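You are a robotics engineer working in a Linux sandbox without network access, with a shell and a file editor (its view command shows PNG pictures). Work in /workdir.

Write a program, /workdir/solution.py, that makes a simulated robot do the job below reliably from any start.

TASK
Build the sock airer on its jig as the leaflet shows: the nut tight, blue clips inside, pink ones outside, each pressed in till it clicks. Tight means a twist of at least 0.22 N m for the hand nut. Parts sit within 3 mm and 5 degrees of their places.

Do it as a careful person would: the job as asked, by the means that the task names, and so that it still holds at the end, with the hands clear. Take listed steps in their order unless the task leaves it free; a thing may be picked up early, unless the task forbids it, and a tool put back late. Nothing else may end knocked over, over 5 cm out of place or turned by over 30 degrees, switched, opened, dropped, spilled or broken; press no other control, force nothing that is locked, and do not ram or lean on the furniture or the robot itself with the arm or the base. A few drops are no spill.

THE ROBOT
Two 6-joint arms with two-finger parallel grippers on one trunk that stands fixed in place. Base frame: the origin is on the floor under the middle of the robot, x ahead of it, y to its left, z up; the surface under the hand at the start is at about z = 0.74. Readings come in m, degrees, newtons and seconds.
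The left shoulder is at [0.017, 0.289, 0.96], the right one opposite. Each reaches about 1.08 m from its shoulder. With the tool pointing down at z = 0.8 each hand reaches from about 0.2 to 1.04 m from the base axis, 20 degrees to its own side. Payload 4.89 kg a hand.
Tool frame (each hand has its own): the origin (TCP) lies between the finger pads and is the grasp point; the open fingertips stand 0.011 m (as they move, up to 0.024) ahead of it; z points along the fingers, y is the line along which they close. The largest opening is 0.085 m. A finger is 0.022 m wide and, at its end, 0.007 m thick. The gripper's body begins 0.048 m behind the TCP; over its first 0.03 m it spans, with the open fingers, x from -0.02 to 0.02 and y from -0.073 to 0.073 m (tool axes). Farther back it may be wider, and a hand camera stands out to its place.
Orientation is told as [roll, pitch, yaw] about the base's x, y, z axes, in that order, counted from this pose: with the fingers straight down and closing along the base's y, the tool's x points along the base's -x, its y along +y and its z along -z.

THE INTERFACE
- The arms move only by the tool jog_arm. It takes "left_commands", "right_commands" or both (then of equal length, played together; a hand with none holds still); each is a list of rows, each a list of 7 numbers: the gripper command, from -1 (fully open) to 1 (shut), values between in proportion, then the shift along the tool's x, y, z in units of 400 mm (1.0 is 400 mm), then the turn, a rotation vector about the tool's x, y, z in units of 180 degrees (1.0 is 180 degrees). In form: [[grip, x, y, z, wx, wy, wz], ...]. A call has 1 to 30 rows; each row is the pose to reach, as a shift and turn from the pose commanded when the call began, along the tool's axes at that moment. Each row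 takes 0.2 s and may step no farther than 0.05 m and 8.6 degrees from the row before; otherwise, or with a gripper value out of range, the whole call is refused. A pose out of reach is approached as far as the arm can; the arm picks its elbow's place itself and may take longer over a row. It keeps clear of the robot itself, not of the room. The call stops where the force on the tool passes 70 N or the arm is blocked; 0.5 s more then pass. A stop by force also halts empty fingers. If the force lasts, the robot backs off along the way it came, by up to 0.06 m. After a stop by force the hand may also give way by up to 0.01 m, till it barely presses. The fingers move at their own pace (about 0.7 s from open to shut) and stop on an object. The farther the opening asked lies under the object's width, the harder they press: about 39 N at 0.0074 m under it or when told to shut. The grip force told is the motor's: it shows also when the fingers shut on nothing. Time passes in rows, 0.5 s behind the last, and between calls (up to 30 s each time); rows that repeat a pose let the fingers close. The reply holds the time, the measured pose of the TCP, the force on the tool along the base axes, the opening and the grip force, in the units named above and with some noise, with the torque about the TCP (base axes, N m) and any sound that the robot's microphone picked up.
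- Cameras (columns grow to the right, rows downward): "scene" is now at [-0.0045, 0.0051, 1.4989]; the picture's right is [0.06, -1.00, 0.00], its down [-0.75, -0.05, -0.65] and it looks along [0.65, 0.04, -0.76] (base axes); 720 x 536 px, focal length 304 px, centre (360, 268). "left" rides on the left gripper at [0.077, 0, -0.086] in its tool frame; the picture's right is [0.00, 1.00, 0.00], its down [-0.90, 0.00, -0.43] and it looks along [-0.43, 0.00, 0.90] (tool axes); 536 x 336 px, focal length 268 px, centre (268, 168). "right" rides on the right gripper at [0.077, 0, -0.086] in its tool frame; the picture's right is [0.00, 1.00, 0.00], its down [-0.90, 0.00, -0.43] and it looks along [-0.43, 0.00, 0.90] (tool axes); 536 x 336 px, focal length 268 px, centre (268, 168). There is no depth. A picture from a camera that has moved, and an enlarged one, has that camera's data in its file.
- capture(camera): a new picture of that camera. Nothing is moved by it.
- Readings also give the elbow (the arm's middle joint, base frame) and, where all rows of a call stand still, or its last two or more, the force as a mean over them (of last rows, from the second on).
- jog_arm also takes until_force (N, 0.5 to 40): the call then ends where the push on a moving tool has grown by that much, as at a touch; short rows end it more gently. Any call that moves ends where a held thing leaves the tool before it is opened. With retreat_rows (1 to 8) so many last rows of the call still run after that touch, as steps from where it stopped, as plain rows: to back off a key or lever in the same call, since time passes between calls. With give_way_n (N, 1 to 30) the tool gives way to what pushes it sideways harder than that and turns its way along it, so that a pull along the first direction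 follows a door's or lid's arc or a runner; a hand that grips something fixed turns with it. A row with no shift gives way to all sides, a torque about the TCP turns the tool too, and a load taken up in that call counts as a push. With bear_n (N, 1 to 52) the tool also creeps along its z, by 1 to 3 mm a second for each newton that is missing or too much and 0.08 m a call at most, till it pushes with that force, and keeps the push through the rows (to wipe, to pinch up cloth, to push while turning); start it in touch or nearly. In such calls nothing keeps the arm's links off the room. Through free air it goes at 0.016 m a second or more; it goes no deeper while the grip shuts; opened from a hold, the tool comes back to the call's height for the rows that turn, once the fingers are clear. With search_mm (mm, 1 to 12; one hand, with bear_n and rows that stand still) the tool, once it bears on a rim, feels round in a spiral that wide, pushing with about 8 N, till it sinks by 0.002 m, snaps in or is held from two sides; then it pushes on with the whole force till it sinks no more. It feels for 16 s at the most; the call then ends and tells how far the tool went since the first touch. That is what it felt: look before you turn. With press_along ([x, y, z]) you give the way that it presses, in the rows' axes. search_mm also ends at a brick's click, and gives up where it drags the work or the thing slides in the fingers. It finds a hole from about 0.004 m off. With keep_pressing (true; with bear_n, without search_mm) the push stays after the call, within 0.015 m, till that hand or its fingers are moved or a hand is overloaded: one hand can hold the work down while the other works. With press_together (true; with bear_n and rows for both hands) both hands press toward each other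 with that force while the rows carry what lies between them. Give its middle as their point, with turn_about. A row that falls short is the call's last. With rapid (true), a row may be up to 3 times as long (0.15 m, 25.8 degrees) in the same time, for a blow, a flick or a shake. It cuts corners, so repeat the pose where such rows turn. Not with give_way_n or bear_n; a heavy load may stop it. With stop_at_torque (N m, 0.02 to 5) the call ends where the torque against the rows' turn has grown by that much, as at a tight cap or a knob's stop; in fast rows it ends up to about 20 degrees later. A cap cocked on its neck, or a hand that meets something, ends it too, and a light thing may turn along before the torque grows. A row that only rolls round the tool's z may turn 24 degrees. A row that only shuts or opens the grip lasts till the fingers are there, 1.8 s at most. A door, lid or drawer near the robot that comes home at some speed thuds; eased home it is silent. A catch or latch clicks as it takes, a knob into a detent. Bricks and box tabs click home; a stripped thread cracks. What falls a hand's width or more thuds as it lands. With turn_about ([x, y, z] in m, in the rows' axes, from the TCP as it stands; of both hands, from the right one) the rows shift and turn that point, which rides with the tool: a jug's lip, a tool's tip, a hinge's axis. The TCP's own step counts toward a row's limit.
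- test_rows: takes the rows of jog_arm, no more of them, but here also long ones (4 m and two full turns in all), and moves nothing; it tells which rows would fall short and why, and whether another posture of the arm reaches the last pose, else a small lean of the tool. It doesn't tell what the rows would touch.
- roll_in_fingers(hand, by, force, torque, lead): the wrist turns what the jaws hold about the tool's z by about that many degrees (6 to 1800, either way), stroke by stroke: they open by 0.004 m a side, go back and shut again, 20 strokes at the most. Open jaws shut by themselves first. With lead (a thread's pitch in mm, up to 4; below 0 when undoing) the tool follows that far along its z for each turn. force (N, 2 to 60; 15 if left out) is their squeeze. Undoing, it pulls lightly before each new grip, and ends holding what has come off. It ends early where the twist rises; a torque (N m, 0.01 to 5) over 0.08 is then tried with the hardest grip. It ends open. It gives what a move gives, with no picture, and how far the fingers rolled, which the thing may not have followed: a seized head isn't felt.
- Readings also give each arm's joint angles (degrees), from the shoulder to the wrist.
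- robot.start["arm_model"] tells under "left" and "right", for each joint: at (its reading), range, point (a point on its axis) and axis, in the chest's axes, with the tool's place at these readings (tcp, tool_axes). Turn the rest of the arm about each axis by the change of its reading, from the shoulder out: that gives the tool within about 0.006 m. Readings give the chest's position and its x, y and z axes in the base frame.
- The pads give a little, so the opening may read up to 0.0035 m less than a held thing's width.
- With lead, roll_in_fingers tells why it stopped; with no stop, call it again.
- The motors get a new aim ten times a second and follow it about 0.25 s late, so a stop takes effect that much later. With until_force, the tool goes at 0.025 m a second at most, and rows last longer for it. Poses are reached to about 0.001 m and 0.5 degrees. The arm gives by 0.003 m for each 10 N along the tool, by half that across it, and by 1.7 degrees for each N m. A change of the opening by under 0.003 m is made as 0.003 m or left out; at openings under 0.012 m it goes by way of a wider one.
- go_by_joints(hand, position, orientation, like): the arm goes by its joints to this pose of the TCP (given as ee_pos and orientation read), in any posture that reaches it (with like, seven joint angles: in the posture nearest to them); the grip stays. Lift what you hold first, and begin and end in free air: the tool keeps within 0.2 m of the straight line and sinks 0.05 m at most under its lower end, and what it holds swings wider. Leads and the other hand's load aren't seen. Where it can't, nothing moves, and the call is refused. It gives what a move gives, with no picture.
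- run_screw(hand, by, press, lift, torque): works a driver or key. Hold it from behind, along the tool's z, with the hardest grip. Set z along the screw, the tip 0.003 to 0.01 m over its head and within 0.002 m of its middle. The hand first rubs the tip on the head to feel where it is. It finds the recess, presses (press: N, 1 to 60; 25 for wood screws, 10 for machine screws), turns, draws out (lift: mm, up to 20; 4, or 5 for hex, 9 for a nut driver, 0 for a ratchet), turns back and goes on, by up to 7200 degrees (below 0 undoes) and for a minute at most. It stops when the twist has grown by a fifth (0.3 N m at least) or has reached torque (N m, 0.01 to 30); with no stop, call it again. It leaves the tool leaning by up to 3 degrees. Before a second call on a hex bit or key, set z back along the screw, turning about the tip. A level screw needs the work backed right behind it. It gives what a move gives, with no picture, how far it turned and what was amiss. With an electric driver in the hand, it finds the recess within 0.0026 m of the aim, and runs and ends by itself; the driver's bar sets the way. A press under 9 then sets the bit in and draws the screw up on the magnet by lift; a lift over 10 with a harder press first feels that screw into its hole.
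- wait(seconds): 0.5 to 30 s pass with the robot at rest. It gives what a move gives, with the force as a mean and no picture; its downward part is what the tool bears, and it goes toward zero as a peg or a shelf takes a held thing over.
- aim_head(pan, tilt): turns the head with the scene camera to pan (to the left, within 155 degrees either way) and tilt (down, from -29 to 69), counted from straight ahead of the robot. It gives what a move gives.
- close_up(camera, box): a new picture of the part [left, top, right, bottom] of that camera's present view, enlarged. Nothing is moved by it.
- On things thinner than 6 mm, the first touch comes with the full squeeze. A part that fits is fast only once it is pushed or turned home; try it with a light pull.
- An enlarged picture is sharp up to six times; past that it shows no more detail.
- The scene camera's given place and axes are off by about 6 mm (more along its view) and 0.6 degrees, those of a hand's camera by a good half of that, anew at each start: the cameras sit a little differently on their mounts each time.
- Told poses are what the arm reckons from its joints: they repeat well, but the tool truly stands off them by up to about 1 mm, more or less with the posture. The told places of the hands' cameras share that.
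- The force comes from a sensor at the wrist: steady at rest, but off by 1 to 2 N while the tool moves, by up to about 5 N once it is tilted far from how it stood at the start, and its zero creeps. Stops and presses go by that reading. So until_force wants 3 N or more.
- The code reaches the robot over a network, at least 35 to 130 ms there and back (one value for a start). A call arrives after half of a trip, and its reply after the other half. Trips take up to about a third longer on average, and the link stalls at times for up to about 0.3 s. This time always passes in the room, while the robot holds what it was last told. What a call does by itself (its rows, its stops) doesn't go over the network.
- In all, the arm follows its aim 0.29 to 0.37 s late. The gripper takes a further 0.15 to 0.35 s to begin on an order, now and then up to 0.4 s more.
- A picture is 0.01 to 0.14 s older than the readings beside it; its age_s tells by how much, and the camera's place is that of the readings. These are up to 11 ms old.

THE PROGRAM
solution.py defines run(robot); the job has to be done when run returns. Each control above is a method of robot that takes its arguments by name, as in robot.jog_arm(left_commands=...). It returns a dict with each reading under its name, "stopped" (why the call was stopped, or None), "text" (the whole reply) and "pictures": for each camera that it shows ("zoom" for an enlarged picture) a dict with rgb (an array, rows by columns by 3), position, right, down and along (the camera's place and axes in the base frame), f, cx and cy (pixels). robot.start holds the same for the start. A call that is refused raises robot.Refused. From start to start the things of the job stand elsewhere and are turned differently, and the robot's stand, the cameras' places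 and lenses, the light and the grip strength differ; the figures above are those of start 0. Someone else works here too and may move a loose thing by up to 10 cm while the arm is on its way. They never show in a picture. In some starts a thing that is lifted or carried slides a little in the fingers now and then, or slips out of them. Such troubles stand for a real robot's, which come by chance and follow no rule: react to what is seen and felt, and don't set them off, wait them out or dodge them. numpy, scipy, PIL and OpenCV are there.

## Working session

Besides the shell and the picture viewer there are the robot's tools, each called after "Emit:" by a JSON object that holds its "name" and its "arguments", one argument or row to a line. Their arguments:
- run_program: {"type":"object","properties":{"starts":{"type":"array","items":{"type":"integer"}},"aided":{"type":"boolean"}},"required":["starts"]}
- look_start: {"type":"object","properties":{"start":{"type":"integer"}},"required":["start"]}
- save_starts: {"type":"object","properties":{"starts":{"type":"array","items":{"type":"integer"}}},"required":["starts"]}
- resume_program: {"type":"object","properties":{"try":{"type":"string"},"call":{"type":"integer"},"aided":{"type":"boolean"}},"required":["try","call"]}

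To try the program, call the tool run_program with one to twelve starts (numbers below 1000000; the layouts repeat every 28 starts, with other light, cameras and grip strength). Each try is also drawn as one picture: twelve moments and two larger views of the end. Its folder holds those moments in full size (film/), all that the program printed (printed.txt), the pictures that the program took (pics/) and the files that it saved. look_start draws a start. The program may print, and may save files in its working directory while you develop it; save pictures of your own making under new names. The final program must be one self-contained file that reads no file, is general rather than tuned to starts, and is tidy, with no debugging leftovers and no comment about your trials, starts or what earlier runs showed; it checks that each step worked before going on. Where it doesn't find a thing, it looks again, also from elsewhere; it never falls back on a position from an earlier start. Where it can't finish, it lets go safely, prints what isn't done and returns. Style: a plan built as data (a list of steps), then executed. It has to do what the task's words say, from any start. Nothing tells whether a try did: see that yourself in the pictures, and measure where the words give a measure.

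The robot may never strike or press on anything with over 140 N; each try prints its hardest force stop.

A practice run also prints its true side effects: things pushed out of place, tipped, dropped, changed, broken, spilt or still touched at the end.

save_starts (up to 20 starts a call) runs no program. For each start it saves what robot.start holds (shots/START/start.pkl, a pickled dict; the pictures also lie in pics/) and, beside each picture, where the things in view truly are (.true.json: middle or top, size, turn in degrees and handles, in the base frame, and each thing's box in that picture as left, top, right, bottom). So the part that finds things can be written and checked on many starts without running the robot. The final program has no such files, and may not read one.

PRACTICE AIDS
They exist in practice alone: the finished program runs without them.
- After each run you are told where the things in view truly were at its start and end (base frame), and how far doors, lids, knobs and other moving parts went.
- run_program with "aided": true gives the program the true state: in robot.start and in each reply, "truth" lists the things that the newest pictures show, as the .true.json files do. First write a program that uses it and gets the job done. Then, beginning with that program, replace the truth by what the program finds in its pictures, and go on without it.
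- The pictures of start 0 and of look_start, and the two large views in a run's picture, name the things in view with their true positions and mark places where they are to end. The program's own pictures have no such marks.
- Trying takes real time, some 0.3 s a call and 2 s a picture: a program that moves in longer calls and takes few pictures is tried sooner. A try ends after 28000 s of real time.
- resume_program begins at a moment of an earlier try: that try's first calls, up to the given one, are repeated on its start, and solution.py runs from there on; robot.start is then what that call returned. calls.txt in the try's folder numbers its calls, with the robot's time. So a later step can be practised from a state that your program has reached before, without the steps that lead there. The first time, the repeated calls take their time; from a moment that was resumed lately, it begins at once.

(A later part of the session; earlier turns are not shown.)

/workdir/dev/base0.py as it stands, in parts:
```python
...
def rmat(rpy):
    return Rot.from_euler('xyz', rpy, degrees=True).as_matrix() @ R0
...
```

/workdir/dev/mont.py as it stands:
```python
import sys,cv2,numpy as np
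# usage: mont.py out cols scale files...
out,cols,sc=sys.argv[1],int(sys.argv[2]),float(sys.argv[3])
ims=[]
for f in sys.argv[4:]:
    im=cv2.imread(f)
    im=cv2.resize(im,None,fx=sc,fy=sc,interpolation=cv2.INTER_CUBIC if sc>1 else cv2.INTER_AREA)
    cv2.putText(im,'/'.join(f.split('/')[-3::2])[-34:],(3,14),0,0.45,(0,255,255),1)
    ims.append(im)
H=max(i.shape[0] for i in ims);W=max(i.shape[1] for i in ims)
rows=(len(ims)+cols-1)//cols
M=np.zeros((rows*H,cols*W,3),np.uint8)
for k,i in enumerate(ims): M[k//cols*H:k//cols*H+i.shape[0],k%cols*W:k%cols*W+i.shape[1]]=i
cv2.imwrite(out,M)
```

View /workdir/tmp/a.png

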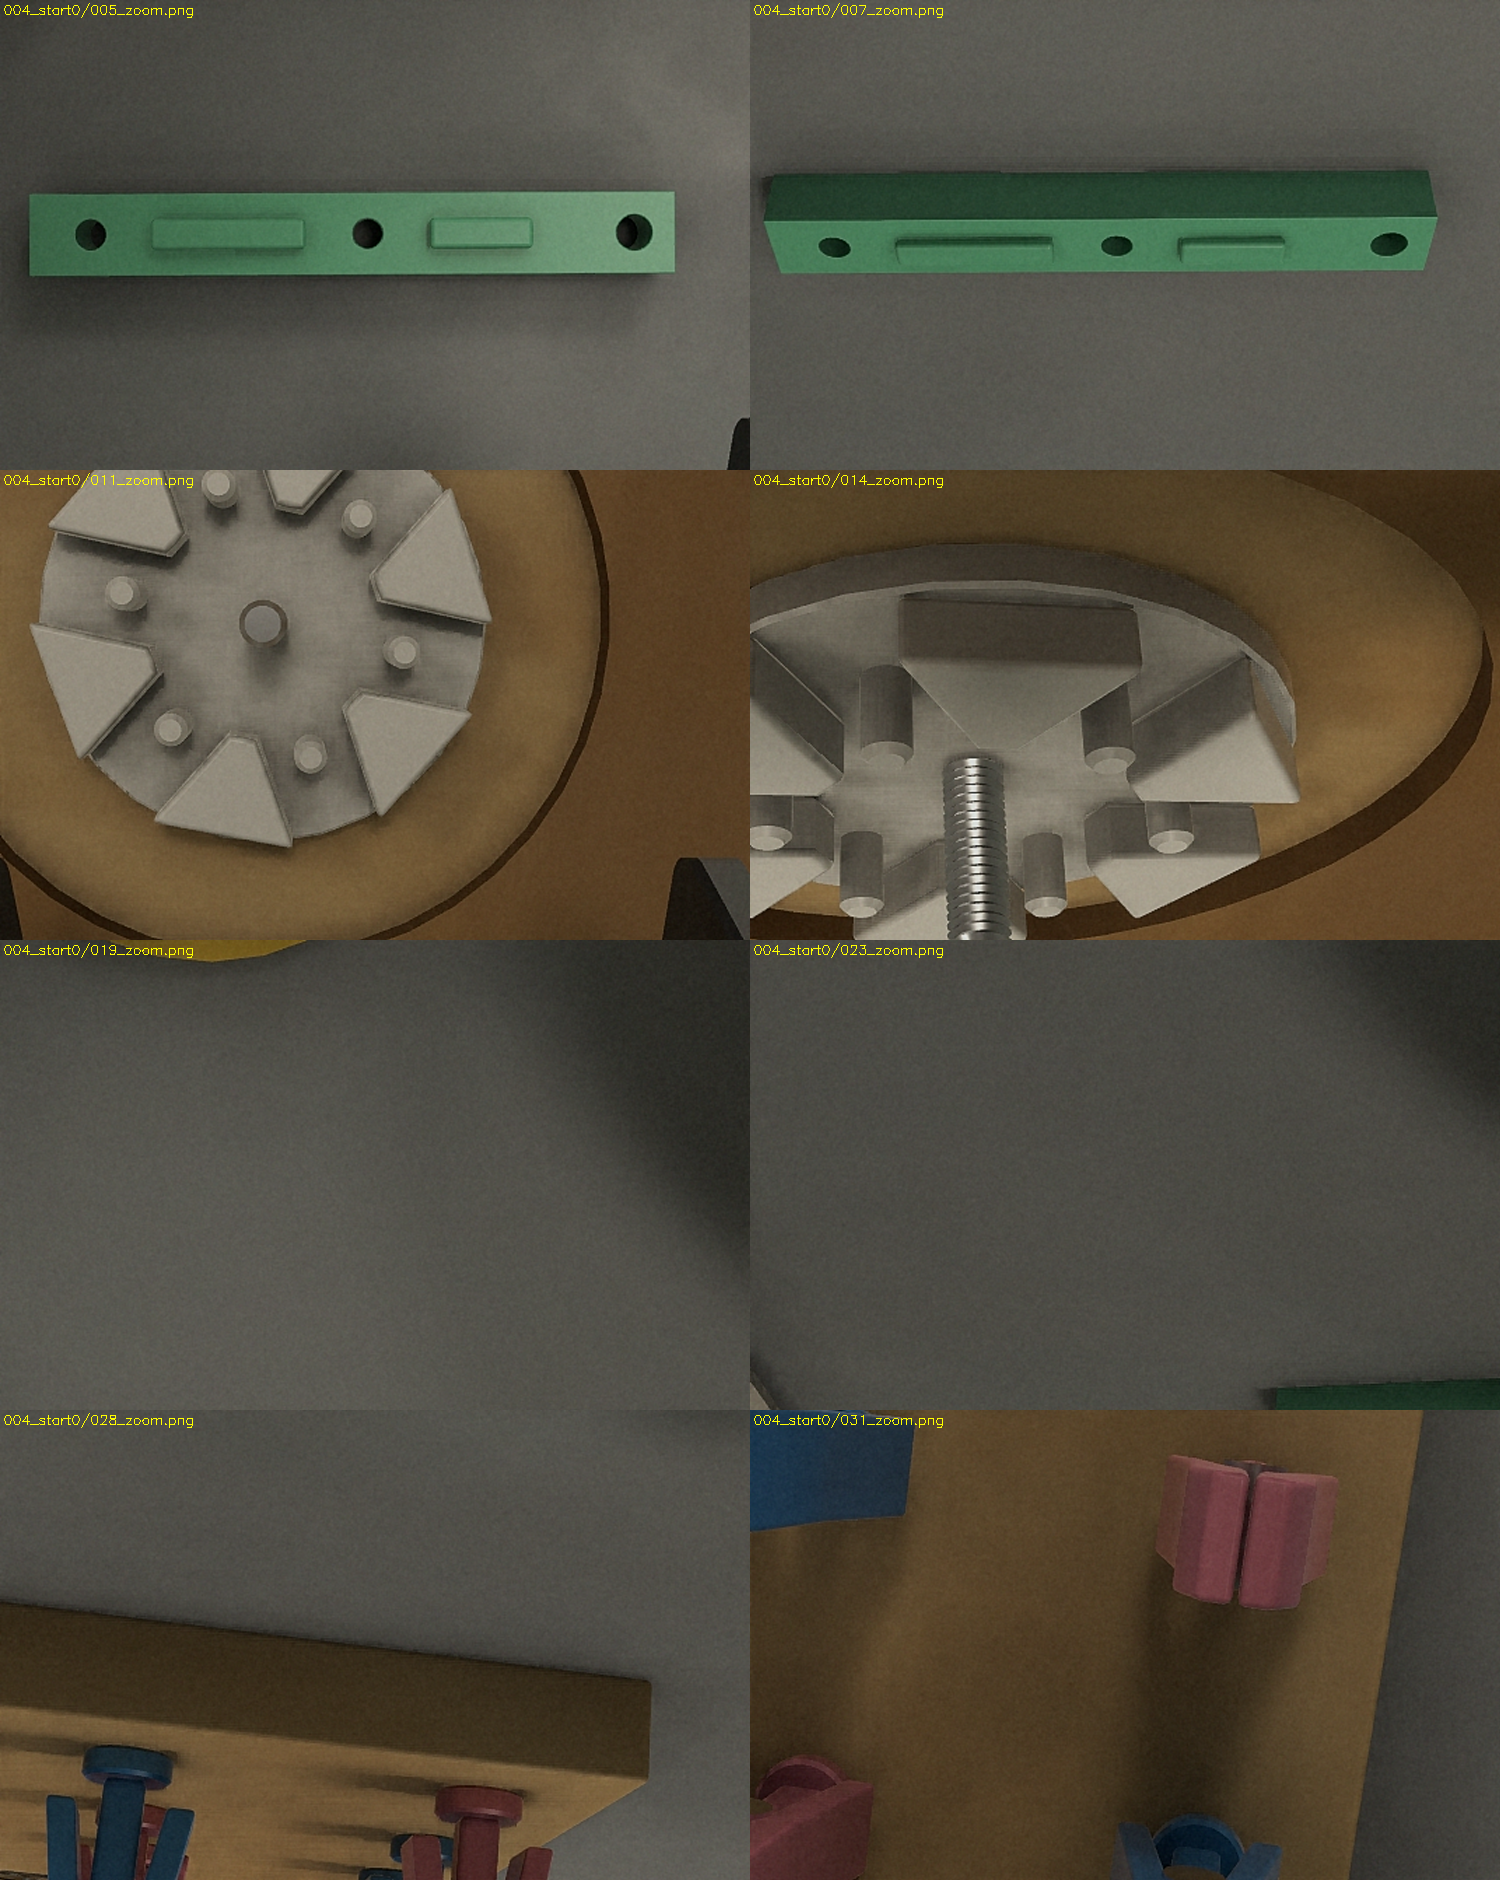

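```bash
cd /workdir; cat > dev/lay.py <<'EOF'
import json,pickle,numpy as np,cv2
def back(pic,uv,z):
    d=np.array(pic['along'])+(uv[0]-pic['cx'])/pic['f']*np.array(pic['right'])+(uv[1]-pic['cy'])/pic['f']*np.array(pic['down'])
    p=np.array(pic['position']); return p+d*(z-p[2])/d[2]
for s in range(28):
    st=pickle.load(open(f'shots/{s}/start.pkl','rb'))
    T=json.load(open(f'shots/{s}/pics/000_scene.true.json'))['things']
    pic=st['pictures']['scene']
    hsv=cv2.cvtColor(pic['rgb'],cv2.COLOR_RGB2HSV)
    m=((hsv[...,0]>8)&(hsv[...,0]<22)&(hsv[...,1]>110)).astype(np.uint8)
    m=cv2.morphologyEx(m,cv2.MORPH_OPEN,np.ones((3,3)))
    cs,h=cv2.findContours(m,cv2.RETR_CCOMP,cv2.CHAIN_APPROX_NONE)
    holes=[c for c,hh in zip(cs,h[0]) if hh[3]>=0]
    c=max(holes,key=cv2.contourArea)[:,0].mean(0)
    z0=T[0]['foot_top_z'][0]
    J=back(pic,c,z0+0.09)
    cl=np.array([t['centre'] for t in T if t['name']=='sock clip'])
    print(s,'z0',z0,'jig',J[:2].round(3),'rhoL %.2f rhoR %.2f'%(np.hypot(J[0]-.06,J[1]-.42),np.hypot(J[0]-.06,J[1]+.42)),'clips',len(cl),cl.mean(0).round(2),[t['yaw'] for t in T if t['name']=='sock clip'][0],'maxrho %.2f'%np.hypot(cl[:,0]-.06,cl[:,1]+.42).max(),'nut',[(t['centre'],t['size']) for t in T if t['name']=='hand nut'], set(t['name'] for t in T)-{'hand nut','sock clip','airer arm'},'f',[p['f'] for p in st['pictures'].values()],st['chest position'])
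    print('    ',[(*np.round(t['centre'][:2],2).tolist(),int(t['yaw'])) for t in T if t['name']=='airer arm'], set(tuple(t['size']) for t in T), st['left_ee_pos'][2],st['right_ee_pos'][2])
EOF
python3 dev/lay.py
```

```text
0 z0 0.74 jig [ 0.732 -0.043] rhoL 0.82 rhoR 0.77 clips 10 [ 0.72 -0.33  0.78] -11.0 maxrho 0.72 nut [] set() f [303.5, 267.8, 267.8] [0.0, -0.0002, 0.96]
     [(0.53, 0.1, 12), (0.53, 0.32, 52), (0.79, 0.17, 30), (0.6, 0.42, 19), (0.73, 0.38, -66), (0.86, 0.34, -91)] {(0.021, 0.013, 0.063), (0.126, 0.016, 0.015)} 1.1031 1.0406
1 z0 0.74 jig [0.722 0.048] rhoL 0.76 rhoR 0.81 clips 10 [ 0.77 -0.19  0.78] 19.0 maxrho 0.80 nut [] set() f [348.0, 267.8, 267.8] [0.0, -0.0001, 0.9601]
     [(0.71, 0.25, -177), (0.62, 0.57, 51), (0.66, 0.45, 171), (0.74, 0.39, -4), (0.52, 0.31, 78), (0.78, 0.5, -74)] {(0.021, 0.013, 0.063), (0.126, 0.016, 0.015)} 1.1177 1.1349
2 z0 0.74 jig [0.757 0.058] rhoL 0.79 rhoR 0.85 clips 10 [ 0.89 -0.19  0.78] 17.0 maxrho 0.91 nut [] set() f [316.4, 267.8, 267.8] [-0.0002, -0.0001, 0.9601]
     [(0.78, 0.24, -33), (0.82, 0.49, 16), (0.64, 0.39, -83), (0.78, 0.35, -25), (0.76, 0.44, 2), (0.58, 0.13, -119)] {(0.021, 0.013, 0.063), (0.126, 0.016, 0.015)} 1.1297 1.0521
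3 z0 0.74 jig [0.668 0.044] rhoL 0.71 rhoR 0.76 clips 10 [ 0.82 -0.19  0.78] -34.0 maxrho 0.85 nut [] set() f [287.8, 267.8, 267.8] [-0.0002, -0.0, 0.96]
     [(0.7, 0.26, 21), (0.6, 0.41, -10), (0.48, 0.15, -14), (0.64, 0.55, -165), (0.75, 0.42, 52), (0.57, 0.48, -172)] {(0.021, 0.013, 0.063), (0.126, 0.016, 0.015)} 1.1478 1.1357
4 z0 0.74 jig [ 0.615 -0.096] rhoL 0.76 rhoR 0.64 clips 10 [ 0.71 -0.33  0.78] 34.0 maxrho 0.73 nut [] set() f [282.9, 267.8, 267.8] [-0.0, -0.0, 0.96]
     [(0.54, 0.1, 4), (0.68, 0.16, 13), (0.6, 0.28, -1), (0.71, 0.23, 13), (0.45, 0.03, -23), (0.71, 0.37, -51)] {(0.021, 0.013, 0.063), (0.126, 0.016, 0.015)} 1.1249 1.0672
5 z0 0.74 jig [0.768 0.   ] rhoL 0.82 rhoR 0.82 clips 10 [ 0.69 -0.22  0.78] -37.0 maxrho 0.72 nut [] set() f [280.0, 267.8, 267.8] [0.0001, 0.0, 0.96]
     [(0.83, 0.17, -4), (0.85, 0.31, -80), (0.78, 0.27, -87), (0.59, 0.34, 18), (0.65, 0.2, -144), (0.69, 0.44, -67)] {(0.021, 0.013, 0.063), (0.126, 0.016, 0.015)} 1.0426 1.1008
6 z0 0.74 jig [ 0.625 -0.098] rhoL 0.77 rhoR 0.65 clips 10 [ 0.69 -0.38  0.78] -10.0 maxrho 0.69 nut [] set() f [285.1, 267.8, 267.8] [0.0, -0.0001, 0.9601]
     [(0.56, 0.16, -141), (0.74, 0.06, 100), (0.66, 0.12, 94), (0.6, 0.24, 3), (0.62, 0.35, -96), (0.55, 0.42, 70)] {(0.021, 0.013, 0.063), (0.126, 0.016, 0.015)} 1.1384 1.1056
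7 z0 0.74 jig [ 0.822 -0.042] rhoL 0.89 rhoR 0.85 clips 10 [ 0.77 -0.34  0.78] -13.0 maxrho 0.77 nut [] set() f [311.5, 267.8, 267.8] [0.0, -0.0001, 0.9601]
     [(0.69, 0.35, -12), (0.88, 0.14, 40), (0.76, 0.23, 8), (0.91, 0.28, 28), (0.68, 0.09, 57), (0.79, 0.42, 78)] {(0.021, 0.013, 0.063), (0.126, 0.016, 0.015)} 1.1332 1.1257
8 z0 0.74 jig [ 0.597 -0.098] rhoL 0.75 rhoR 0.63 clips 10 [ 0.63 -0.38  0.78] -2.0 maxrho 0.63 nut [] set() f [281.1, 267.8, 267.8] [-0.0001, 0.0001, 0.9601]
     [(0.82, -0.02, 7), (0.47, 0.12, 1), (0.66, 0.18, -14), (0.79, 0.09, 0), (0.54, 0.27, -11), (0.53, 0.4, -150)] {(0.021, 0.013, 0.063), (0.126, 0.016, 0.015)} 1.0492 1.1062
9 z0 0.74 jig [ 0.757 -0.008] rhoL 0.82 rhoR 0.81 clips 10 [ 0.76 -0.27  0.78] -15.0 maxrho 0.77 nut [] set() f [330.6, 267.8, 267.8] [0.0, -0.0, 0.9599]
     [(0.57, 0.16, 171), (0.79, 0.21, 147), (0.82, 0.28, 2), (0.96, -0.04, -32), (0.72, 0.37, 153), (0.84, 0.39, -114)] {(0.021, 0.013, 0.063), (0.126, 0.016, 0.015)} 1.0497 1.1339
10 z0 0.74 jig [ 0.617 -0.089] rhoL 0.75 rhoR 0.65 clips 10 [ 0.63 -0.33  0.78] 16.0 maxrho 0.64 nut [] set() f [305.5, 267.8, 267.8] [-0.0001, -0.0001, 0.9601]
     [(0.66, 0.17, 127), (0.76, 0.2, 86), (0.51, 0.13, 90), (0.54, 0.38, -77), (0.6, 0.27, 14), (0.68, 0.4, -71)] {(0.021, 0.013, 0.063), (0.126, 0.016, 0.015)} 1.0936 1.0723
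11 z0 0.74 jig [ 0.699 -0.049] rhoL 0.79 rhoR 0.74 clips 10 [ 0.72 -0.37  0.78] -34.0 maxrho 0.71 nut [] set() f [320.1, 267.8, 267.8] [-0.0002, 0.0001, 0.96]
     [(0.78, 0.11, -14), (0.58, 0.17, -159), (0.52, 0.03, -176), (0.73, 0.19, -151), (0.69, 0.36, 85), (0.56, 0.34, 84)] {(0.021, 0.013, 0.063), (0.126, 0.016, 0.015)} 1.1312 1.0501
12 z0 0.74 jig [ 0.744 -0.003] rhoL 0.80 rhoR 0.80 clips 10 [ 0.72 -0.27  0.78] 3.0 maxrho 0.73 nut [] set() f [289.0, 267.8, 267.8] [-0.0001, 0.0001, 0.96]
     [(0.61, 0.18, 143), (0.78, 0.45, -33), (0.62, 0.27, 22), (0.65, 0.36, 168), (0.88, 0.33, 62), (0.77, 0.19, -81)] {(0.021, 0.013, 0.063), (0.126, 0.016, 0.015)} 1.0632 1.0837
13 z0 0.74 jig [0.659 0.053] rhoL 0.70 rhoR 0.76 clips 10 [ 0.65 -0.18  0.78] -33.0 maxrho 0.69 nut [] set() f [296.4, 267.8, 267.8] [-0.0, 0.0001, 0.96]
     [(0.52, 0.23, 114), (0.66, 0.3, 6), (0.7, 0.4, 147), (0.8, 0.35, -71), (0.75, 0.49, 3), (0.49, 0.52, 9)] {(0.021, 0.013, 0.063), (0.126, 0.016, 0.015)} 1.1269 1.0592
14 z0 0.74 jig [ 0.729 -0.009] rhoL 0.79 rhoR 0.78 clips 10 [ 0.84 -0.25  0.78] 2.0 maxrho 0.85 nut [] set() f [341.0, 267.8, 267.8] [0.0001, -0.0001, 0.96]
     [(0.74, 0.2, -91), (0.69, 0.2, -104), (0.79, 0.52, 23), (0.77, 0.32, 21), (0.62, 0.44, -86), (0.57, 0.32, -17)] {(0.021, 0.013, 0.063), (0.126, 0.016, 0.015)} 1.0436 1.0963
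15 z0 0.74 jig [0.689 0.006] rhoL 0.75 rhoR 0.76 clips 10 [ 0.65 -0.28  0.78] -28.0 maxrho 0.66 nut [] set() f [338.5, 267.8, 267.8] [-0.0, -0.0, 0.9599]
     [(0.69, 0.17, -174), (0.52, 0.42, -153), (0.65, 0.24, 26), (0.62, 0.31, 2), (0.76, 0.34, 7), (0.74, 0.46, -133)] {(0.021, 0.013, 0.063), (0.126, 0.016, 0.015)} 1.1007 1.0688
16 z0 0.74 jig [0.628 0.1  ] rhoL 0.65 rhoR 0.77 clips 10 [ 0.54 -0.2   0.78] 36.0 maxrho 0.59 nut [] set() f [302.0, 267.8, 267.8] [-0.0001, 0.0, 0.96]
     [(0.57, 0.28, 19), (0.56, 0.36, -1), (0.66, 0.57, -74), (0.65, 0.42, 6), (0.64, 0.46, 4), (0.44, 0.46, -78)] {(0.021, 0.013, 0.063), (0.126, 0.016, 0.015)} 1.0658 1.0911
17 z0 0.74 jig [ 0.68  -0.085] rhoL 0.80 rhoR 0.70 clips 10 [ 0.66 -0.38  0.78] -33.0 maxrho 0.66 nut [] set() f [302.5, 267.8, 267.8] [0.0001, -0.0, 0.96]
     [(0.46, 0.01, -165), (0.78, 0.11, 112), (0.62, 0.1, 160), (0.63, 0.41, 22), (0.58, 0.2, -17), (0.65, 0.3, -20)] {(0.021, 0.013, 0.063), (0.126, 0.016, 0.015)} 1.073 1.0751
18 z0 0.74 jig [ 0.794 -0.003] rhoL 0.85 rhoR 0.84 clips 10 [ 0.66 -0.23  0.78] 31.0 maxrho 0.69 nut [] set() f [350.2, 267.8, 267.8] [-0.0001, -0.0001, 0.9601]
     [(0.64, 0.13, -173), (0.9, 0.28, 111), (0.61, 0.22, 174), (0.86, 0.47, 144), (0.74, 0.38, -177), (0.78, 0.32, -13)] {(0.021, 0.013, 0.063), (0.126, 0.016, 0.015)} 1.0575 1.0821
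19 z0 0.74 jig [0.623 0.003] rhoL 0.70 rhoR 0.70 clips 10 [ 0.51 -0.24  0.78] -30.0 maxrho 0.55 nut [] set() f [364.4, 267.8, 267.8] [-0.0, 0.0, 0.9601]
     [(0.55, 0.17, 11), (0.41, 0.24, -134), (0.54, 0.29, 20), (0.72, 0.28, -19), (0.56, 0.42, -12), (0.61, 0.55, -5)] {(0.021, 0.013, 0.063), (0.126, 0.016, 0.015)} 1.0924 1.0781
20 z0 0.74 jig [0.683 0.108] rhoL 0.70 rhoR 0.82 clips 10 [ 0.8  -0.11  0.78] -16.0 maxrho 0.86 nut [] set() f [371.3, 267.8, 267.8] [-0.0, -0.0, 0.96]
     [(0.47, 0.21, -81), (0.62, 0.28, -33), (0.77, 0.34, 1), (0.77, 0.44, 84), (0.71, 0.61, -4), (0.57, 0.5, -14)] {(0.021, 0.013, 0.063), (0.126, 0.016, 0.015)} 1.0695 1.0596
21 z0 0.74 jig [0.725 0.043] rhoL 0.76 rhoR 0.81 clips 10 [ 0.84 -0.17  0.78] 7.0 maxrho 0.88 nut [] set() f [358.1, 267.8, 267.8] [-0.0, 0.0001, 0.9599]
     [(0.96, 0.12, -45), (0.64, 0.33, -42), (0.75, 0.54, 102), (0.59, 0.52, -32), (0.71, 0.43, 12), (0.81, 0.38, 88)] {(0.021, 0.013, 0.063), (0.126, 0.016, 0.015)} 1.1036 1.0909
22 z0 0.74 jig [ 0.621 -0.054] rhoL 0.73 rhoR 0.67 clips 10 [ 0.74 -0.3   0.78] 39.0 maxrho 0.77 nut [] set() f [277.8, 267.8, 267.8] [-0.0, -0.0, 0.96]
     [(0.67, 0.12, 1), (0.4, 0.06, -37), (0.7, 0.43, 15), (0.68, 0.24, 11), (0.55, 0.32, -174), (0.42, 0.2, -6)] {(0.021, 0.013, 0.063), (0.126, 0.016, 0.015)} 1.0513 1.1269
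23 z0 0.74 jig [ 0.615 -0.052] rhoL 0.73 rhoR 0.67 clips 10 [ 0.76 -0.31  0.78] -20.0 maxrho 0.76 nut [] set() f [321.3, 267.8, 267.8] [0.0001, -0.0001, 0.9599]
     [(0.84, -0.1, -68), (0.38, 0.16, 79), (0.46, 0.13, 48), (0.73, 0.35, 89), (0.52, 0.28, 22), (0.6, 0.44, 47)] {(0.021, 0.013, 0.063), (0.126, 0.016, 0.015)} 1.0524 1.1047
24 z0 0.74 jig [0.661 0.047] rhoL 0.71 rhoR 0.76 clips 10 [ 0.78 -0.17  0.78] 27.0 maxrho 0.83 nut [] set() f [317.9, 267.8, 267.8] [0.0, -0.0001, 0.9599]
     [(0.46, 0.16, -69), (0.71, 0.24, -43), (0.48, 0.31, 14), (0.67, 0.35, -30), (0.62, 0.49, -138), (0.74, 0.48, 112)] {(0.021, 0.013, 0.063), (0.126, 0.016, 0.015)} 1.0675 1.0776
25 z0 0.74 jig [0.624 0.003] rhoL 0.70 rhoR 0.71 clips 10 [ 0.59 -0.27  0.78] -11.0 maxrho 0.61 nut [] set() f [334.9, 267.8, 267.8] [-0.0, 0.0, 0.96]
     [(0.55, 0.18, -89), (0.72, 0.24, -57), (0.48, 0.28, -4), (0.63, 0.32, -2), (0.6, 0.4, 172), (0.67, 0.5, -167)] {(0.021, 0.013, 0.063), (0.126, 0.016, 0.015)} 1.0716 1.1239
26 z0 0.74 jig [ 0.672 -0.045] rhoL 0.77 rhoR 0.72 clips 10 [ 0.58 -0.32  0.78] -26.0 maxrho 0.59 nut [] set() f [278.5, 267.8, 267.8] [-0.0001, 0.0, 0.9599]
     [(0.44, 0.25, 81), (0.68, 0.18, 158), (0.87, 0.0, -25), (0.8, 0.28, 64), (0.54, 0.09, -8), (0.61, 0.39, -53)] {(0.021, 0.013, 0.063), (0.126, 0.016, 0.015)} 1.0945 1.0419
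27 z0 0.74 jig [ 0.672 -0.102] rhoL 0.80 rhoR 0.69 clips 10 [ 0.71 -0.4   0.78] -6.0 maxrho 0.71 nut [] set() f [374.1, 267.8, 267.8] [-0.0001, 0.0001, 0.9601]
     [(0.86, -0.08, -84), (0.49, 0.05, -107), (0.65, 0.13, -86), (0.73, 0.23, 178), (0.5, 0.42, 56), (0.55, 0.3, 161)] {(0.021, 0.013, 0.063), (0.126, 0.016, 0.015)} 1.118 1.113
```

```bash
cd /workdir; cat > dev/mount.py <<'EOF'
import pickle,numpy as np,sys
sys.path.insert(0,'dev')
from base0 import *
np.set_printoptions(suppress=True,precision=4,linewidth=200)
for h in ('left','right'):
  A=[]
  for s in range(28):
    st=pickle.load(open(f'shots/{s}/start.pkl','rb'))
    R=rmat(st[h+'_orientation']);p=np.array(st[h+'_ee_pos']);pic=st['pictures'][h]
    m=st['arm_model'][h]
    A.append([*(R.T@(pic['position']-p)),*(R.T@pic['along']),*(R.T@pic['right']),*(np.array(m['tcp'])+st['chest position']-p),*m['point'][0]])
  A=np.array(A);print(A.mean(0));print(A.std(0))
EOF
python3 dev/mount.py; python3 dev/mont.py tmp/a.png 4 0.7 shots/{1,4,6,9,12,18,20,23}/pics/000_{left,right}.png
```

```text
[ 0.0769  0.     -0.0863 -0.4303 -0.0002  0.9027 -0.      1.      0.0002 -0.0001  0.0001 -0.      0.06    0.42    0.    ]
[0.0004 0.0002 0.0002 0.0009 0.0007 0.0004 0.0008 0.     0.0008 0.0001 0.0001 0.0001 0.     0.     0.    ]
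[ 0.0768  0.0001 -0.0855 -0.4303 -0.0002  0.9027 -0.0001  1.      0.0002  0.0001  0.0001 -0.      0.06   -0.42    0.    ]
[0.0004 0.0003 0.0002 0.0009 0.0008 0.0004 0.0009 0.     0.0008 0.0002 0.0001 0.0001 0.     0.     0.    ]
```

View /workdir/tmp/a.png

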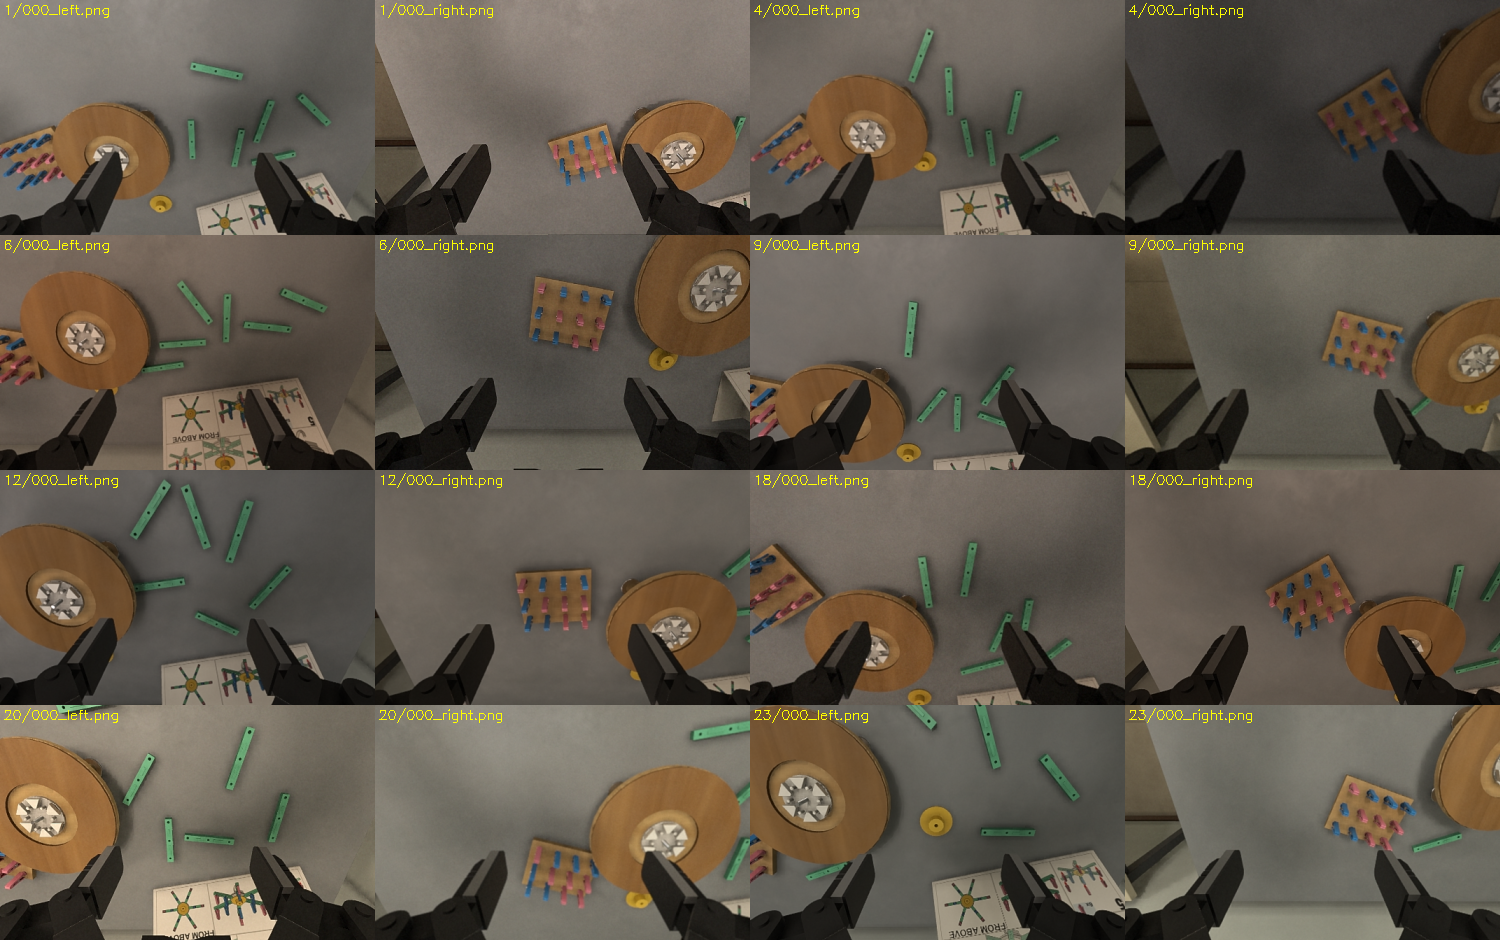

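```bash
cd /workdir; cat > dev/core0.py <<'EOF'
import numpy as np, cv2, pickle
from scipy.spatial.transform import Rotation as Rot
np.set_printoptions(suppress=True,precision=4,linewidth=200)
UP = np.array([0.0, 0.0, 1.0])
DOWNWARD = np.diag([-1.0, 1.0, -1.0])
def pose(p=(0,0,0), R=np.eye(3)):
    T = np.eye(4); T[:3,:3] = R; T[:3,3] = p
    return T
def turn(axes, degrees):
    return Rot.from_euler(axes, degrees, degrees=True).as_matrix()
def inv(T):
    return pose(-T[:3,:3].T@T[:3,3], T[:3,:3].T)
def apply(T, P):
    return np.asarray(P)@T[:3,:3].T + T[:3,3]
def nudge(v):
    return pose(v[:3], cv2.Rodrigues(np.asarray(v[3:6],float))[0])
def twist(T):
    return np.r_[T[:3,3], Rot.from_matrix(T[:3,:3]).as_rotvec()]
def rot(yaw, lean=0.0):
    return turn('xyz',[0,lean,yaw])@DOWNWARD
SIDE={'left':1,'right':-1}
def joints(name, T):
    s=SIDE[name]; z=T[:3,2]
    C=T[:3,3]-0.242*z-[0.06,0.42*s,0.96]
    rho=np.hypot(C[0],C[1])
    az=np.arctan2(C[1],C[0])+s*np.arcsin(min(1,0.134/rho))
    u=np.array([np.cos(az),np.sin(az),0]); n=np.array([-u[1],u[0],0])
    a=np.cross(z,n); a/=np.linalg.norm(a)
    D=C-0.1*a
    d=np.hypot(D@u,D[2])
    roll=np.degrees(np.arctan2(T[:3,1]@a*-1, -T[:3,0]@a))
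    return d, roll, np.degrees(az)
MOUNT=pose([0.0769,0,-0.086], np.array([[0,1,0],[-0.9027,0,-0.4303],[-0.4303,0,0.9027]]).T)
class Hand:
    def __init__(s, robot, name):
        s.robot, s.name, s.r, s.g = robot, name, robot.start, -1.0
    @property
    def T(s):
        return pose(s.r[s.name+'_ee_pos'], turn('xyz',s.r[s.name+'_orientation'])@DOWNWARD)
    def play(s, path, **kw):
        base=s.T
        for i in range(0,len(path),30):
            rows=[[s.g,*(twist(inv(base)@T)/[.4,.4,.4,np.pi,np.pi,np.pi]).tolist()] for T in path[i:i+30]]
            s.r=s.robot.jog_arm(**{s.name+'_commands':rows},**kw)
            extra=[l for l in s.r['text'].split('\n') if not l.startswith(('t:','left','right','chest','head'))]
            if extra or s.r['stopped']: print('   >>',s.r['stopped'],extra)
            if s.r['stopped']: break
            base=path[i:i+30][-1]
        return s.r
    def move(s, T, step=0.04, hold=0, **kw):
        A=s.T
        d,roll,az=joints(s.name,T); d0,roll0,az0=joints(s.name,A)
        if d>0.805 or abs(roll)>172: print('UNREACHABLE',d,roll); return None
        spin=(roll+az)-(roll0+az0)
        rest=Rot.from_matrix(T[:3,:3]@(A[:3,:3]@turn('z',-spin)).T).as_rotvec()
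        n=max(1,int(np.ceil(max(np.linalg.norm(T[:3,3]-A[:3,3])/step,(abs(spin)+np.degrees(np.linalg.norm(rest)))/8))))
        path=[pose(A[:3,3]+(T[:3,3]-A[:3,3])*k, Rot.from_rotvec(rest*k).as_matrix()@A[:3,:3]@turn('z',-spin*k)) for k in np.arange(1,n+1)/n]
        return s.play(path+[T]*hold,**kw)
    def grip(s,w):
        s.g=float(np.clip(1-2*w/0.085,-1,1)); return s.play([s.T])
    def show(s, tag='', T=None):
        r=s.r; n=s.name
        e='' if T is None else (np.round((s.T[:3,3]-T[:3,3])*1000,1), np.degrees(Rot.from_matrix(s.T[:3,:3]@T[:3,:3].T).as_rotvec()).round(2))
        print(tag, 't',r['t'], r[n+'_ee_pos'], r[n+'_orientation'], *e, 'F', r[n+'_ft_force'], 'T', r[n+'_wrist_torque'], 'w', r[n+'_grip_width'], r[n+'_finger_force'])
    def zoom(s,P,k,tag=None):
        c=apply(inv(s.T@MOUNT),P); u,v=268+267.8*c[0]/c[2],168+267.8*c[1]/c[2]
        w,hh = 536/k/2, 336/k/2
        u=np.clip(u,w,536-w); v=np.clip(v,hh,336-hh)
        pic=s.robot.close_up(camera=s.name, box=[float(u-w),float(v-hh),float(u+w),float(v+hh)])['pictures']['zoom'] if k>1 else s.robot.capture(camera=s.name)['pictures'][s.name]
        LOG.append(dict(pic=pic,T=s.T,hand=s.name,tag=tag,w=s.r[s.name+'_grip_width']))
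        return pic
LOG=[]
def cam_pose(P,dist,R):
    return pose(np.array(P)-R@apply(MOUNT,[0,0,dist]),R)
def up(T,dz): return pose([0,0,dz])@T
EOF
cat > tmp/t.py <<'EOF'
import sys; sys.path.insert(0,'dev')
from core0 import *
for s in range(3):
    st=pickle.load(open(f'shots/{s}/start.pkl','rb'))
    for h in SIDE:
        T=pose(st[h+'_ee_pos'],turn('xyz',st[h+'_orientation'])@DOWNWARD)
        q=st[h+'_joint angles']
        print(joints(h,T),q,np.sqrt(.425**2+.392**2-2*.425*.392*np.cos(np.radians(q[3]))))
print(joints('left',pose([0.7998, 0.3402, 0.9699],turn('xyz',[0.3, -49.9, -0.3])@DOWNWARD)),np.sqrt(.425**2+.392**2-2*.425*.392*np.cos(np.radians(106.8))),np.sqrt(.425**2+.392**2-2*.425*.392*np.cos(np.radians(164))))
print(joints('right',pose([0.787,-0.05,1.009],rot(0,25.4))))
EOF
python3 tmp/t.py
```

```text
(np.float64(0.5975413082049368), np.float64(18.07177103201156), np.float64(-18.071796767366248)) [18.0, 8.9, 0.0, 86.1, 95.0, 89.9, 18.0] 0.5582349909763265
(np.float64(0.5590170598950214), np.float64(6.8550297029271725), np.float64(-6.855040044396245)) [-6.8, 10.4, 0.0, 93.7, 104.2, 90.0, -6.8] 0.596482325899004
(np.float64(0.5370033404260857), np.float64(5.327776796746656), np.float64(-5.327775291969614)) [5.3, -4.4, 0.0, 97.9, 93.6, 90.1, 5.3] 0.6165107644961094
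(np.float64(0.5414270802769243), np.float64(-3.412407248283625), np.float64(3.4124020631732757)) [3.5, -6.2, 0.0, 97.1, 90.9, 89.9, 3.5] 0.6127585267052039
(np.float64(0.5751025485259418), np.float64(11.093429475203354), np.float64(-11.093429475203354)) [11.1, 1.3, 0.0, 90.6, 91.9, 90.0, 11.0] 0.581186887728494
(np.float64(0.4825882142422306), np.float64(-3.8246040000329535), np.float64(3.8246040000329535)) [3.8, -4.5, 0.0, 107.7, 103.2, 90.0, 3.8] 0.6599945574778426
(np.float64(0.4878655148408261), np.float64(-3.8173464068114256), np.float64(5.61646627195818)) 0.6561969176565049 0.8090620477359248
(np.float64(0.8657110252049238), np.float64(-14.094500940411303), np.float64(15.533186808020009))
```

```bash
cd /workdir; cat dev/core0.py > solution.py; cat >> solution.py <<'EOF'
def run(robot):
    L = Hand(robot,'left'); H = Hand(robot,'right')
    L.move(pose([0.45,0.55,1.05], rot(0,0)))
    J=np.array([0.623,0.003,0.835])
    for yaw,lean,d in [(0,25,.2),(90,25,.2),(-90,25,.2),(170,0,.2),(60,-25,.22),(-60,-25,.22),(0,0,.3),(0,0,.18),(-130,0,.2)]:
        T=cam_pose(J,d,rot(yaw,lean))
        H.move(up(H.T,0.03))
        if H.move(T) is None: continue
        H.show('a',T)
        if yaw in (0,90):
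            robot.wait(seconds=1); H.r=robot.wait(seconds=.5); H.show(' wait',T)
            for k in range(2):
                H.move(T); H.show(' corr',T)
        H.zoom(J,d/0.2*2.2,'hub')
    H.move(up(H.T,0.08))
    H.zoom(J,1,'wide')
    C=[0.51,-0.24,0.785]
    for yaw,lean,d in [(60,-40,.28),(-30,-40,.28),(60,25,.25),(-30,0,.25)]:
        T=cam_pose(C,d,rot(yaw,lean))
        H.move(up(H.T,0.1)); H.move(up(T,.1)); H.move(T); H.show('c',T)
        H.zoom(C,2.2,'board'); H.zoom(C,6,'board')
    H.move(up(H.T,0.1)); H.move(pose([0.45,-0.55,1.05], rot(0,0)))
    N=[0.825,0.09,0.752]
    for yaw,lean,d in [(0,20,.22),(-70,-30,.25),(-120,0,.22)]:
        T=cam_pose(N,d,rot(yaw,lean))
        L.move(up(L.T,0.05)); L.move(up(T,.1)); L.move(T); L.show('n',T)
        L.zoom(N,3,'nut')
    L.move(up(L.T,0.12))
    for yaw,lean,d in [(0,25,.2),(90,25,.2),(-90,25,.2),(-170,0,.2),(60,-25,.22),(-60,-25,.22),(0,0,.3),(0,0,.18),(130,0,.2)]:
        T=cam_pose(J,d,rot(yaw,lean))
        L.move(up(L.T,0.03))
        if L.move(T) is None: continue
        L.show('a',T)
        L.zoom(J,d/0.2*2.2,'hub')
    pickle.dump(LOG,open('log.pkl','wb'))
EOF
```

```text
(no output)
```

Emit:
{"name": "run_program", "arguments": {
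  "starts": [19],
  "aided": true
}}

```text
start 19: the program ran to its end; ended at 164 s after 108 calls; force stops 0; side effects: none; picture: runs/005_start19/film.png
truly, at the start (base frame, m): airer arm middle [0.551, 0.167, 0.747], turned 11.0 degrees; airer arm middle [0.407, 0.237, 0.747], turned -134.0 degrees; airer arm middle [0.544, 0.29, 0.747], turned 20.0 degrees; airer arm middle [0.724, 0.283, 0.747], turned -19.0 degrees; airer arm middle [0.564, 0.42, 0.747], turned -12.0 degrees; airer arm middle [0.612, 0.546, 0.747], turned -5.0 degrees; sock clip middle [0.523, -0.323, 0.778], turned -30.0 degrees; sock clip middle [0.479, -0.296, 0.778], turned -30.0 degrees; sock clip middle [0.457, -0.23, 0.778], turned -30.0 degrees; sock clip middle [0.547, -0.283, 0.778], turned -30.0 degrees; sock clip middle [0.504, -0.151, 0.778], turned -30.0 degrees; sock clip middle [0.48, -0.191, 0.778], turned -30.0 degrees; sock clip middle [0.549, -0.177, 0.778], turned -30.0 degrees; sock clip middle [0.502, -0.257, 0.778], turned -30.0 degrees; sock clip middle [0.57, -0.243, 0.778], turned -30.0 degrees; sock clip middle [0.525, -0.217, 0.778], turned -30.0 degrees
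truly, at the end (base frame, m): airer arm middle [0.551, 0.167, 0.747], turned 11.0 degrees; airer arm middle [0.407, 0.237, 0.747], turned -134.0 degrees; airer arm middle [0.544, 0.29, 0.747], turned 20.0 degrees; airer arm middle [0.724, 0.283, 0.747], turned -19.0 degrees; airer arm middle [0.564, 0.42, 0.747], turned -12.0 degrees; airer arm middle [0.612, 0.546, 0.747], turned -5.0 degrees; sock clip middle [0.523, -0.323, 0.778], turned -30.0 degrees; sock clip middle [0.479, -0.296, 0.778], turned -30.0 degrees; sock clip middle [0.457, -0.23, 0.778], turned -30.0 degrees; sock clip middle [0.547, -0.283, 0.778], turned -30.0 degrees; sock clip middle [0.504, -0.151, 0.778], turned -30.0 degrees; sock clip middle [0.48, -0.191, 0.778], turned -30.0 degrees; sock clip middle [0.549, -0.177, 0.778], turned -30.0 degrees; sock clip middle [0.502, -0.257, 0.778], turned -30.0 degrees; sock clip middle [0.57, -0.243, 0.778], turned -30.0 degrees; sock clip middle [0.525, -0.217, 0.778], turned -30.0 degrees
30.0] [-0.2 -0.2 -0.5] [ 0.1   0.43 -0.  ] F [-0.1, -0.5, 0.7] T [0.06, -0.02, 0.0] w 0.0853 0.1
c t 78.3 [0.4401, -0.3615, 0.8846] [0.0, -40.1, 60.2] [ 0.4  0.2 -0.1] [ 0.09 -0.05  0.2 ] F [0.1, -0.3, 0.1] T [0.01, -0.01, 0.06] w 0.0853 0.1
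c t 85.3 [0.3879, -0.1694, 0.8846] [-0.1, -40.0, -30.1] [-0.4  0.3 -0.1] [-0.07  0.04 -0.16] F [-0.1, -0.9, 1.3] T [0.14, 0.13, 0.1] w 0.0853 0.1
c t 92.0 [0.5263, -0.2122, 0.9243] [-0.3, 24.9, 60.1] [ 0.7  0.8 -0.3] [-0.05 -0.29  0.23] F [0.2, 0.2, 1.3] T [0.03, -0.01, -0.02] w 0.0853 0.1
c t 98.2 [0.4829, -0.2243, 0.9255] [0.2, 0.1, -30.1] [-0.5  0.4  0.8] [ 0.22 -0.01 -0.1 ] F [0.0, 0.0, -0.1] T [0.01, -0.01, -0.01] w 0.0853 0.1
UNREACHABLE 0.8675532679555457 11.765782576035859
UNREACHABLE 0.8424338859758078 11.765782576035859
n t 103.2 [0.4503, 0.5501, 1.0996] [0.0, -0.1, 0.0] [-396.5  460.1  235.7] [  0.  -20.1   0. ] F [0.3, 0.4, -0.1] T [-0.05, 0.03, -0.01] w 0.0853 0.0
n t 109.8 [0.7926, 0.1805, 0.8574] [0.1, -30.0, -70.1] [ 0.6 -0.1 -0.2] [ 0.03 -0.08 -0.05] F [-0.6, -0.1, 1.6] T [0.11, -0.03, 0.07] w 0.0853 0.3
n t 115.8 [0.8343, 0.1061, 0.8651] [0.2, 0.1, -119.9] [0.4 0.7 0.5] [-0.01 -0.22  0.1 ] F [0.0, -0.3, 1.0] T [0.06, 0.0, 0.02] w 0.0853 0.1
a t 122.2 [0.6549, 0.0023, 0.9244] [-0.2, 25.0, -0.1] [ 0.2 -0.7 -0.2] [-0.18  0.   -0.02] F [1.2, -0.4, 1.3] T [0.07, 0.08, -0.02] w 0.0853 0.1
a t 127.1 [0.6235, 0.0352, 0.9253] [0.1, 24.8, 89.9] [0.5 0.5 0.7] [ 0.2   0.09 -0.14] F [-0.1, -0.1, 1.3] T [0.1, -0.01, 0.02] w 0.0853 0.0
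a t 134.4 [0.6236, -0.0293, 0.925] [-0.1, 24.9, -89.7] [ 0.6 -0.6  0.4] [-0.1   0.09  0.34] F [0.3, 0.3, 0.3] T [-0.06, 0.03, 0.01] w 0.0853 0.0
a t 138.8 [0.6319, 0.0047, 0.9295] [0.0, 0.0, -170.0] [-0.1  0.1 -0. ] [0. 0. 0.] F [0.2, 0.0, 0.4] T [0.02, 0.01, -0.01] w 0.0853 0.0
a t 147.5 [0.5919, -0.0527, 0.9298] [-0.3, -24.8, 60.2] [ 0.7 -0.5  0.3] [-0.31 -0.14  0.07] F [-0.2, 0.7, 0.5] T [-0.11, -0.01, -0.05] w 0.0853 0.0
a t 153.2 [0.5919, 0.0583, 0.9302] [0.3, -24.7, -60.2] [0.7 0.1 0.7] [ 0.4  -0.09 -0.07] F [-0.2, 0.2, 0.7] T [0.02, -0.01, 0.02] w 0.0853 0.0
a t 156.9 [0.5699, 0.0037, 1.02] [-0.3, 0.1, -0.4] [-0.9  0.7  0.2] [-0.3  0.1 -0.4] F [0.1, 0.2, -0.1] T [-0.03, 0.03, -0.01] w 0.0853 0.0
a t 159.2 [0.623, 0.0024, 0.9122] [-0.1, -0.1, 0.2] [ 0.6 -0.6  0.7] [-0.1 -0.1  0.2] F [0.3, 0.4, 0.9] T [-0.05, 0.06, -0.01] w 0.0853 0.1
a t 164.2 [0.6289, -0.0036, 0.9294] [0.2, -0.2, 129.9] [ 0.   0.4 -0.1] [ 0.02  0.28 -0.1 ] F [-0.5, 0.5, 0.9] T [-0.06, -0.07, 0.01] w 0.0853 0.1
```

```bash
cd /workdir; P=runs/005_start19; ls $P; head -16 $P/printed.txt | cut -c1-130; ls $P/pics/*zoom.png | wc -l; F=($P/pics/*zoom.png); python3 dev/mont.py tmp/a.png 3 1 ${F[@]:0:1} ${F[@]:4:1} ${F[@]:7:1} ${F[@]:9:7} ${F[@]:18:2}
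```

```text
calls.txt
film
film.png
log.pkl
pics
printed.txt
solution.py
a t 6.8 [0.6546, 0.002, 0.9254] [0.0, 25.0, 0.2] [-0.1 -1.   0.8] [-0.   0.   0.2] F [-0.2, 0.8, 0.1] T [-0.13, -0.05, 0.05] w 0.0
 wait t 9.4 [0.6546, 0.002, 0.9254] [0.0, 25.0, 0.2] [-0.1 -1.   0.8] [-0.   0.   0.2] F [0.0, 0.7, 0.0] T [-0.12, -0.02, 0.05] w 
 corr t 11.0 [0.6544, 0.004, 0.9235] [0.0, 25.0, -0.3] [-0.3  1.  -1.1] [ 0.  -0.  -0.3] F [0.1, 0.3, 1.1] T [-0.05, -0.08, 0.0] w
 corr t 11.9 [0.6546, 0.0031, 0.9248] [0.0, 25.0, 0.2] [-0.1  0.1  0.2] [-0.   0.   0.2] F [0.2, 0.2, 0.5] T [-0.04, -0.02, 0.0] w
a t 16.4 [0.6236, 0.0347, 0.9247] [0.0, 24.9, 89.8] [0.6 0.  0.1] [ 0.1 -0.  -0.2] F [0.5, 0.5, 0.9] T [-0.01, 0.09, -0.04] w 0.08
 wait t 19.0 [0.6237, 0.0347, 0.9246] [0.0, 24.9, 89.7] [0.7 0.  0. ] [ 0.1 -0.  -0.3] F [0.7, 0.3, 0.9] T [0.0, 0.09, -0.04] w 0.
 corr t 19.8 [0.6228, 0.0348, 0.9245] [0.0, 24.9, 90.2] [-0.2  0.1 -0.1] [0.1 0.  0.2] F [0.4, 0.3, 1.0] T [0.01, 0.05, -0.03] w 0
 corr t 20.7 [0.6228, 0.0348, 0.9245] [0.0, 24.9, 90.2] [-0.2  0.1 -0.1] [0.1 0.  0.2] F [0.5, 0.2, 1.0] T [0.02, 0.06, -0.03] w 0
a t 28.0 [0.6233, -0.0287, 0.9254] [0.1, 24.5, -90.1] [ 0.3 -0.   0.8] [-0.5  -0.09 -0.14] F [0.2, 0.1, 0.0] T [-0.02, 0.0, 0.02] 
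a t 37.4 [0.6312, 0.0016, 0.9289] [0.0, -0.4, 169.8] [-0.8  0.2 -0.6] [ 0.07  0.39 -0.2 ] F [0.1, 0.1, 0.5] T [-0.03, 0.01, -0.02]
a t 42.5 [0.5921, -0.0524, 0.9302] [-0.1, -24.7, 60.0] [ 0.9 -0.2  0.7] [-0.31  0.07 -0.04] F [-0.2, -0.4, 0.1] T [0.05, -0.03, 0.
a t 48.3 [0.591, 0.0583, 0.9297] [0.1, -25.3, -60.1] [-0.2  0.1  0.2] [-0.21 -0.23 -0.06] F [0.1, -0.5, 0.2] T [0.07, 0.04, 0.0] w
a t 52.0 [0.571, 0.0028, 1.0206] [0.3, 0.1, 0.1] [ 0.2 -0.2  0.8] [0.3 0.1 0.1] F [0.1, 0.3, 0.4] T [-0.06, 0.01, -0.01] w 0.0853 
 wait t 54.6 [0.5714, 0.0029, 1.0204] [0.1, 0.0, 0.1] [ 0.6 -0.1  0.6] [0.1 0.  0.1] F [0.2, 0.6, 0.6] T [-0.1, 0.04, -0.01] w 0.0
 corr t 55.5 [0.5707, 0.0028, 1.0192] [0.1, 0.0, 0.1] [-0.1 -0.2 -0.6] [0.1 0.  0.1] F [0.4, 0.5, 0.5] T [-0.08, 0.06, -0.01] w 0.
 corr t 56.3 [0.5705, 0.0026, 1.0203] [0.1, 0.0, 0.1] [-0.3 -0.4  0.5] [0.1 0.  0.1] F [0.1, 0.4, 0.2] T [-0.04, 0.01, -0.01] w 0.
29
```

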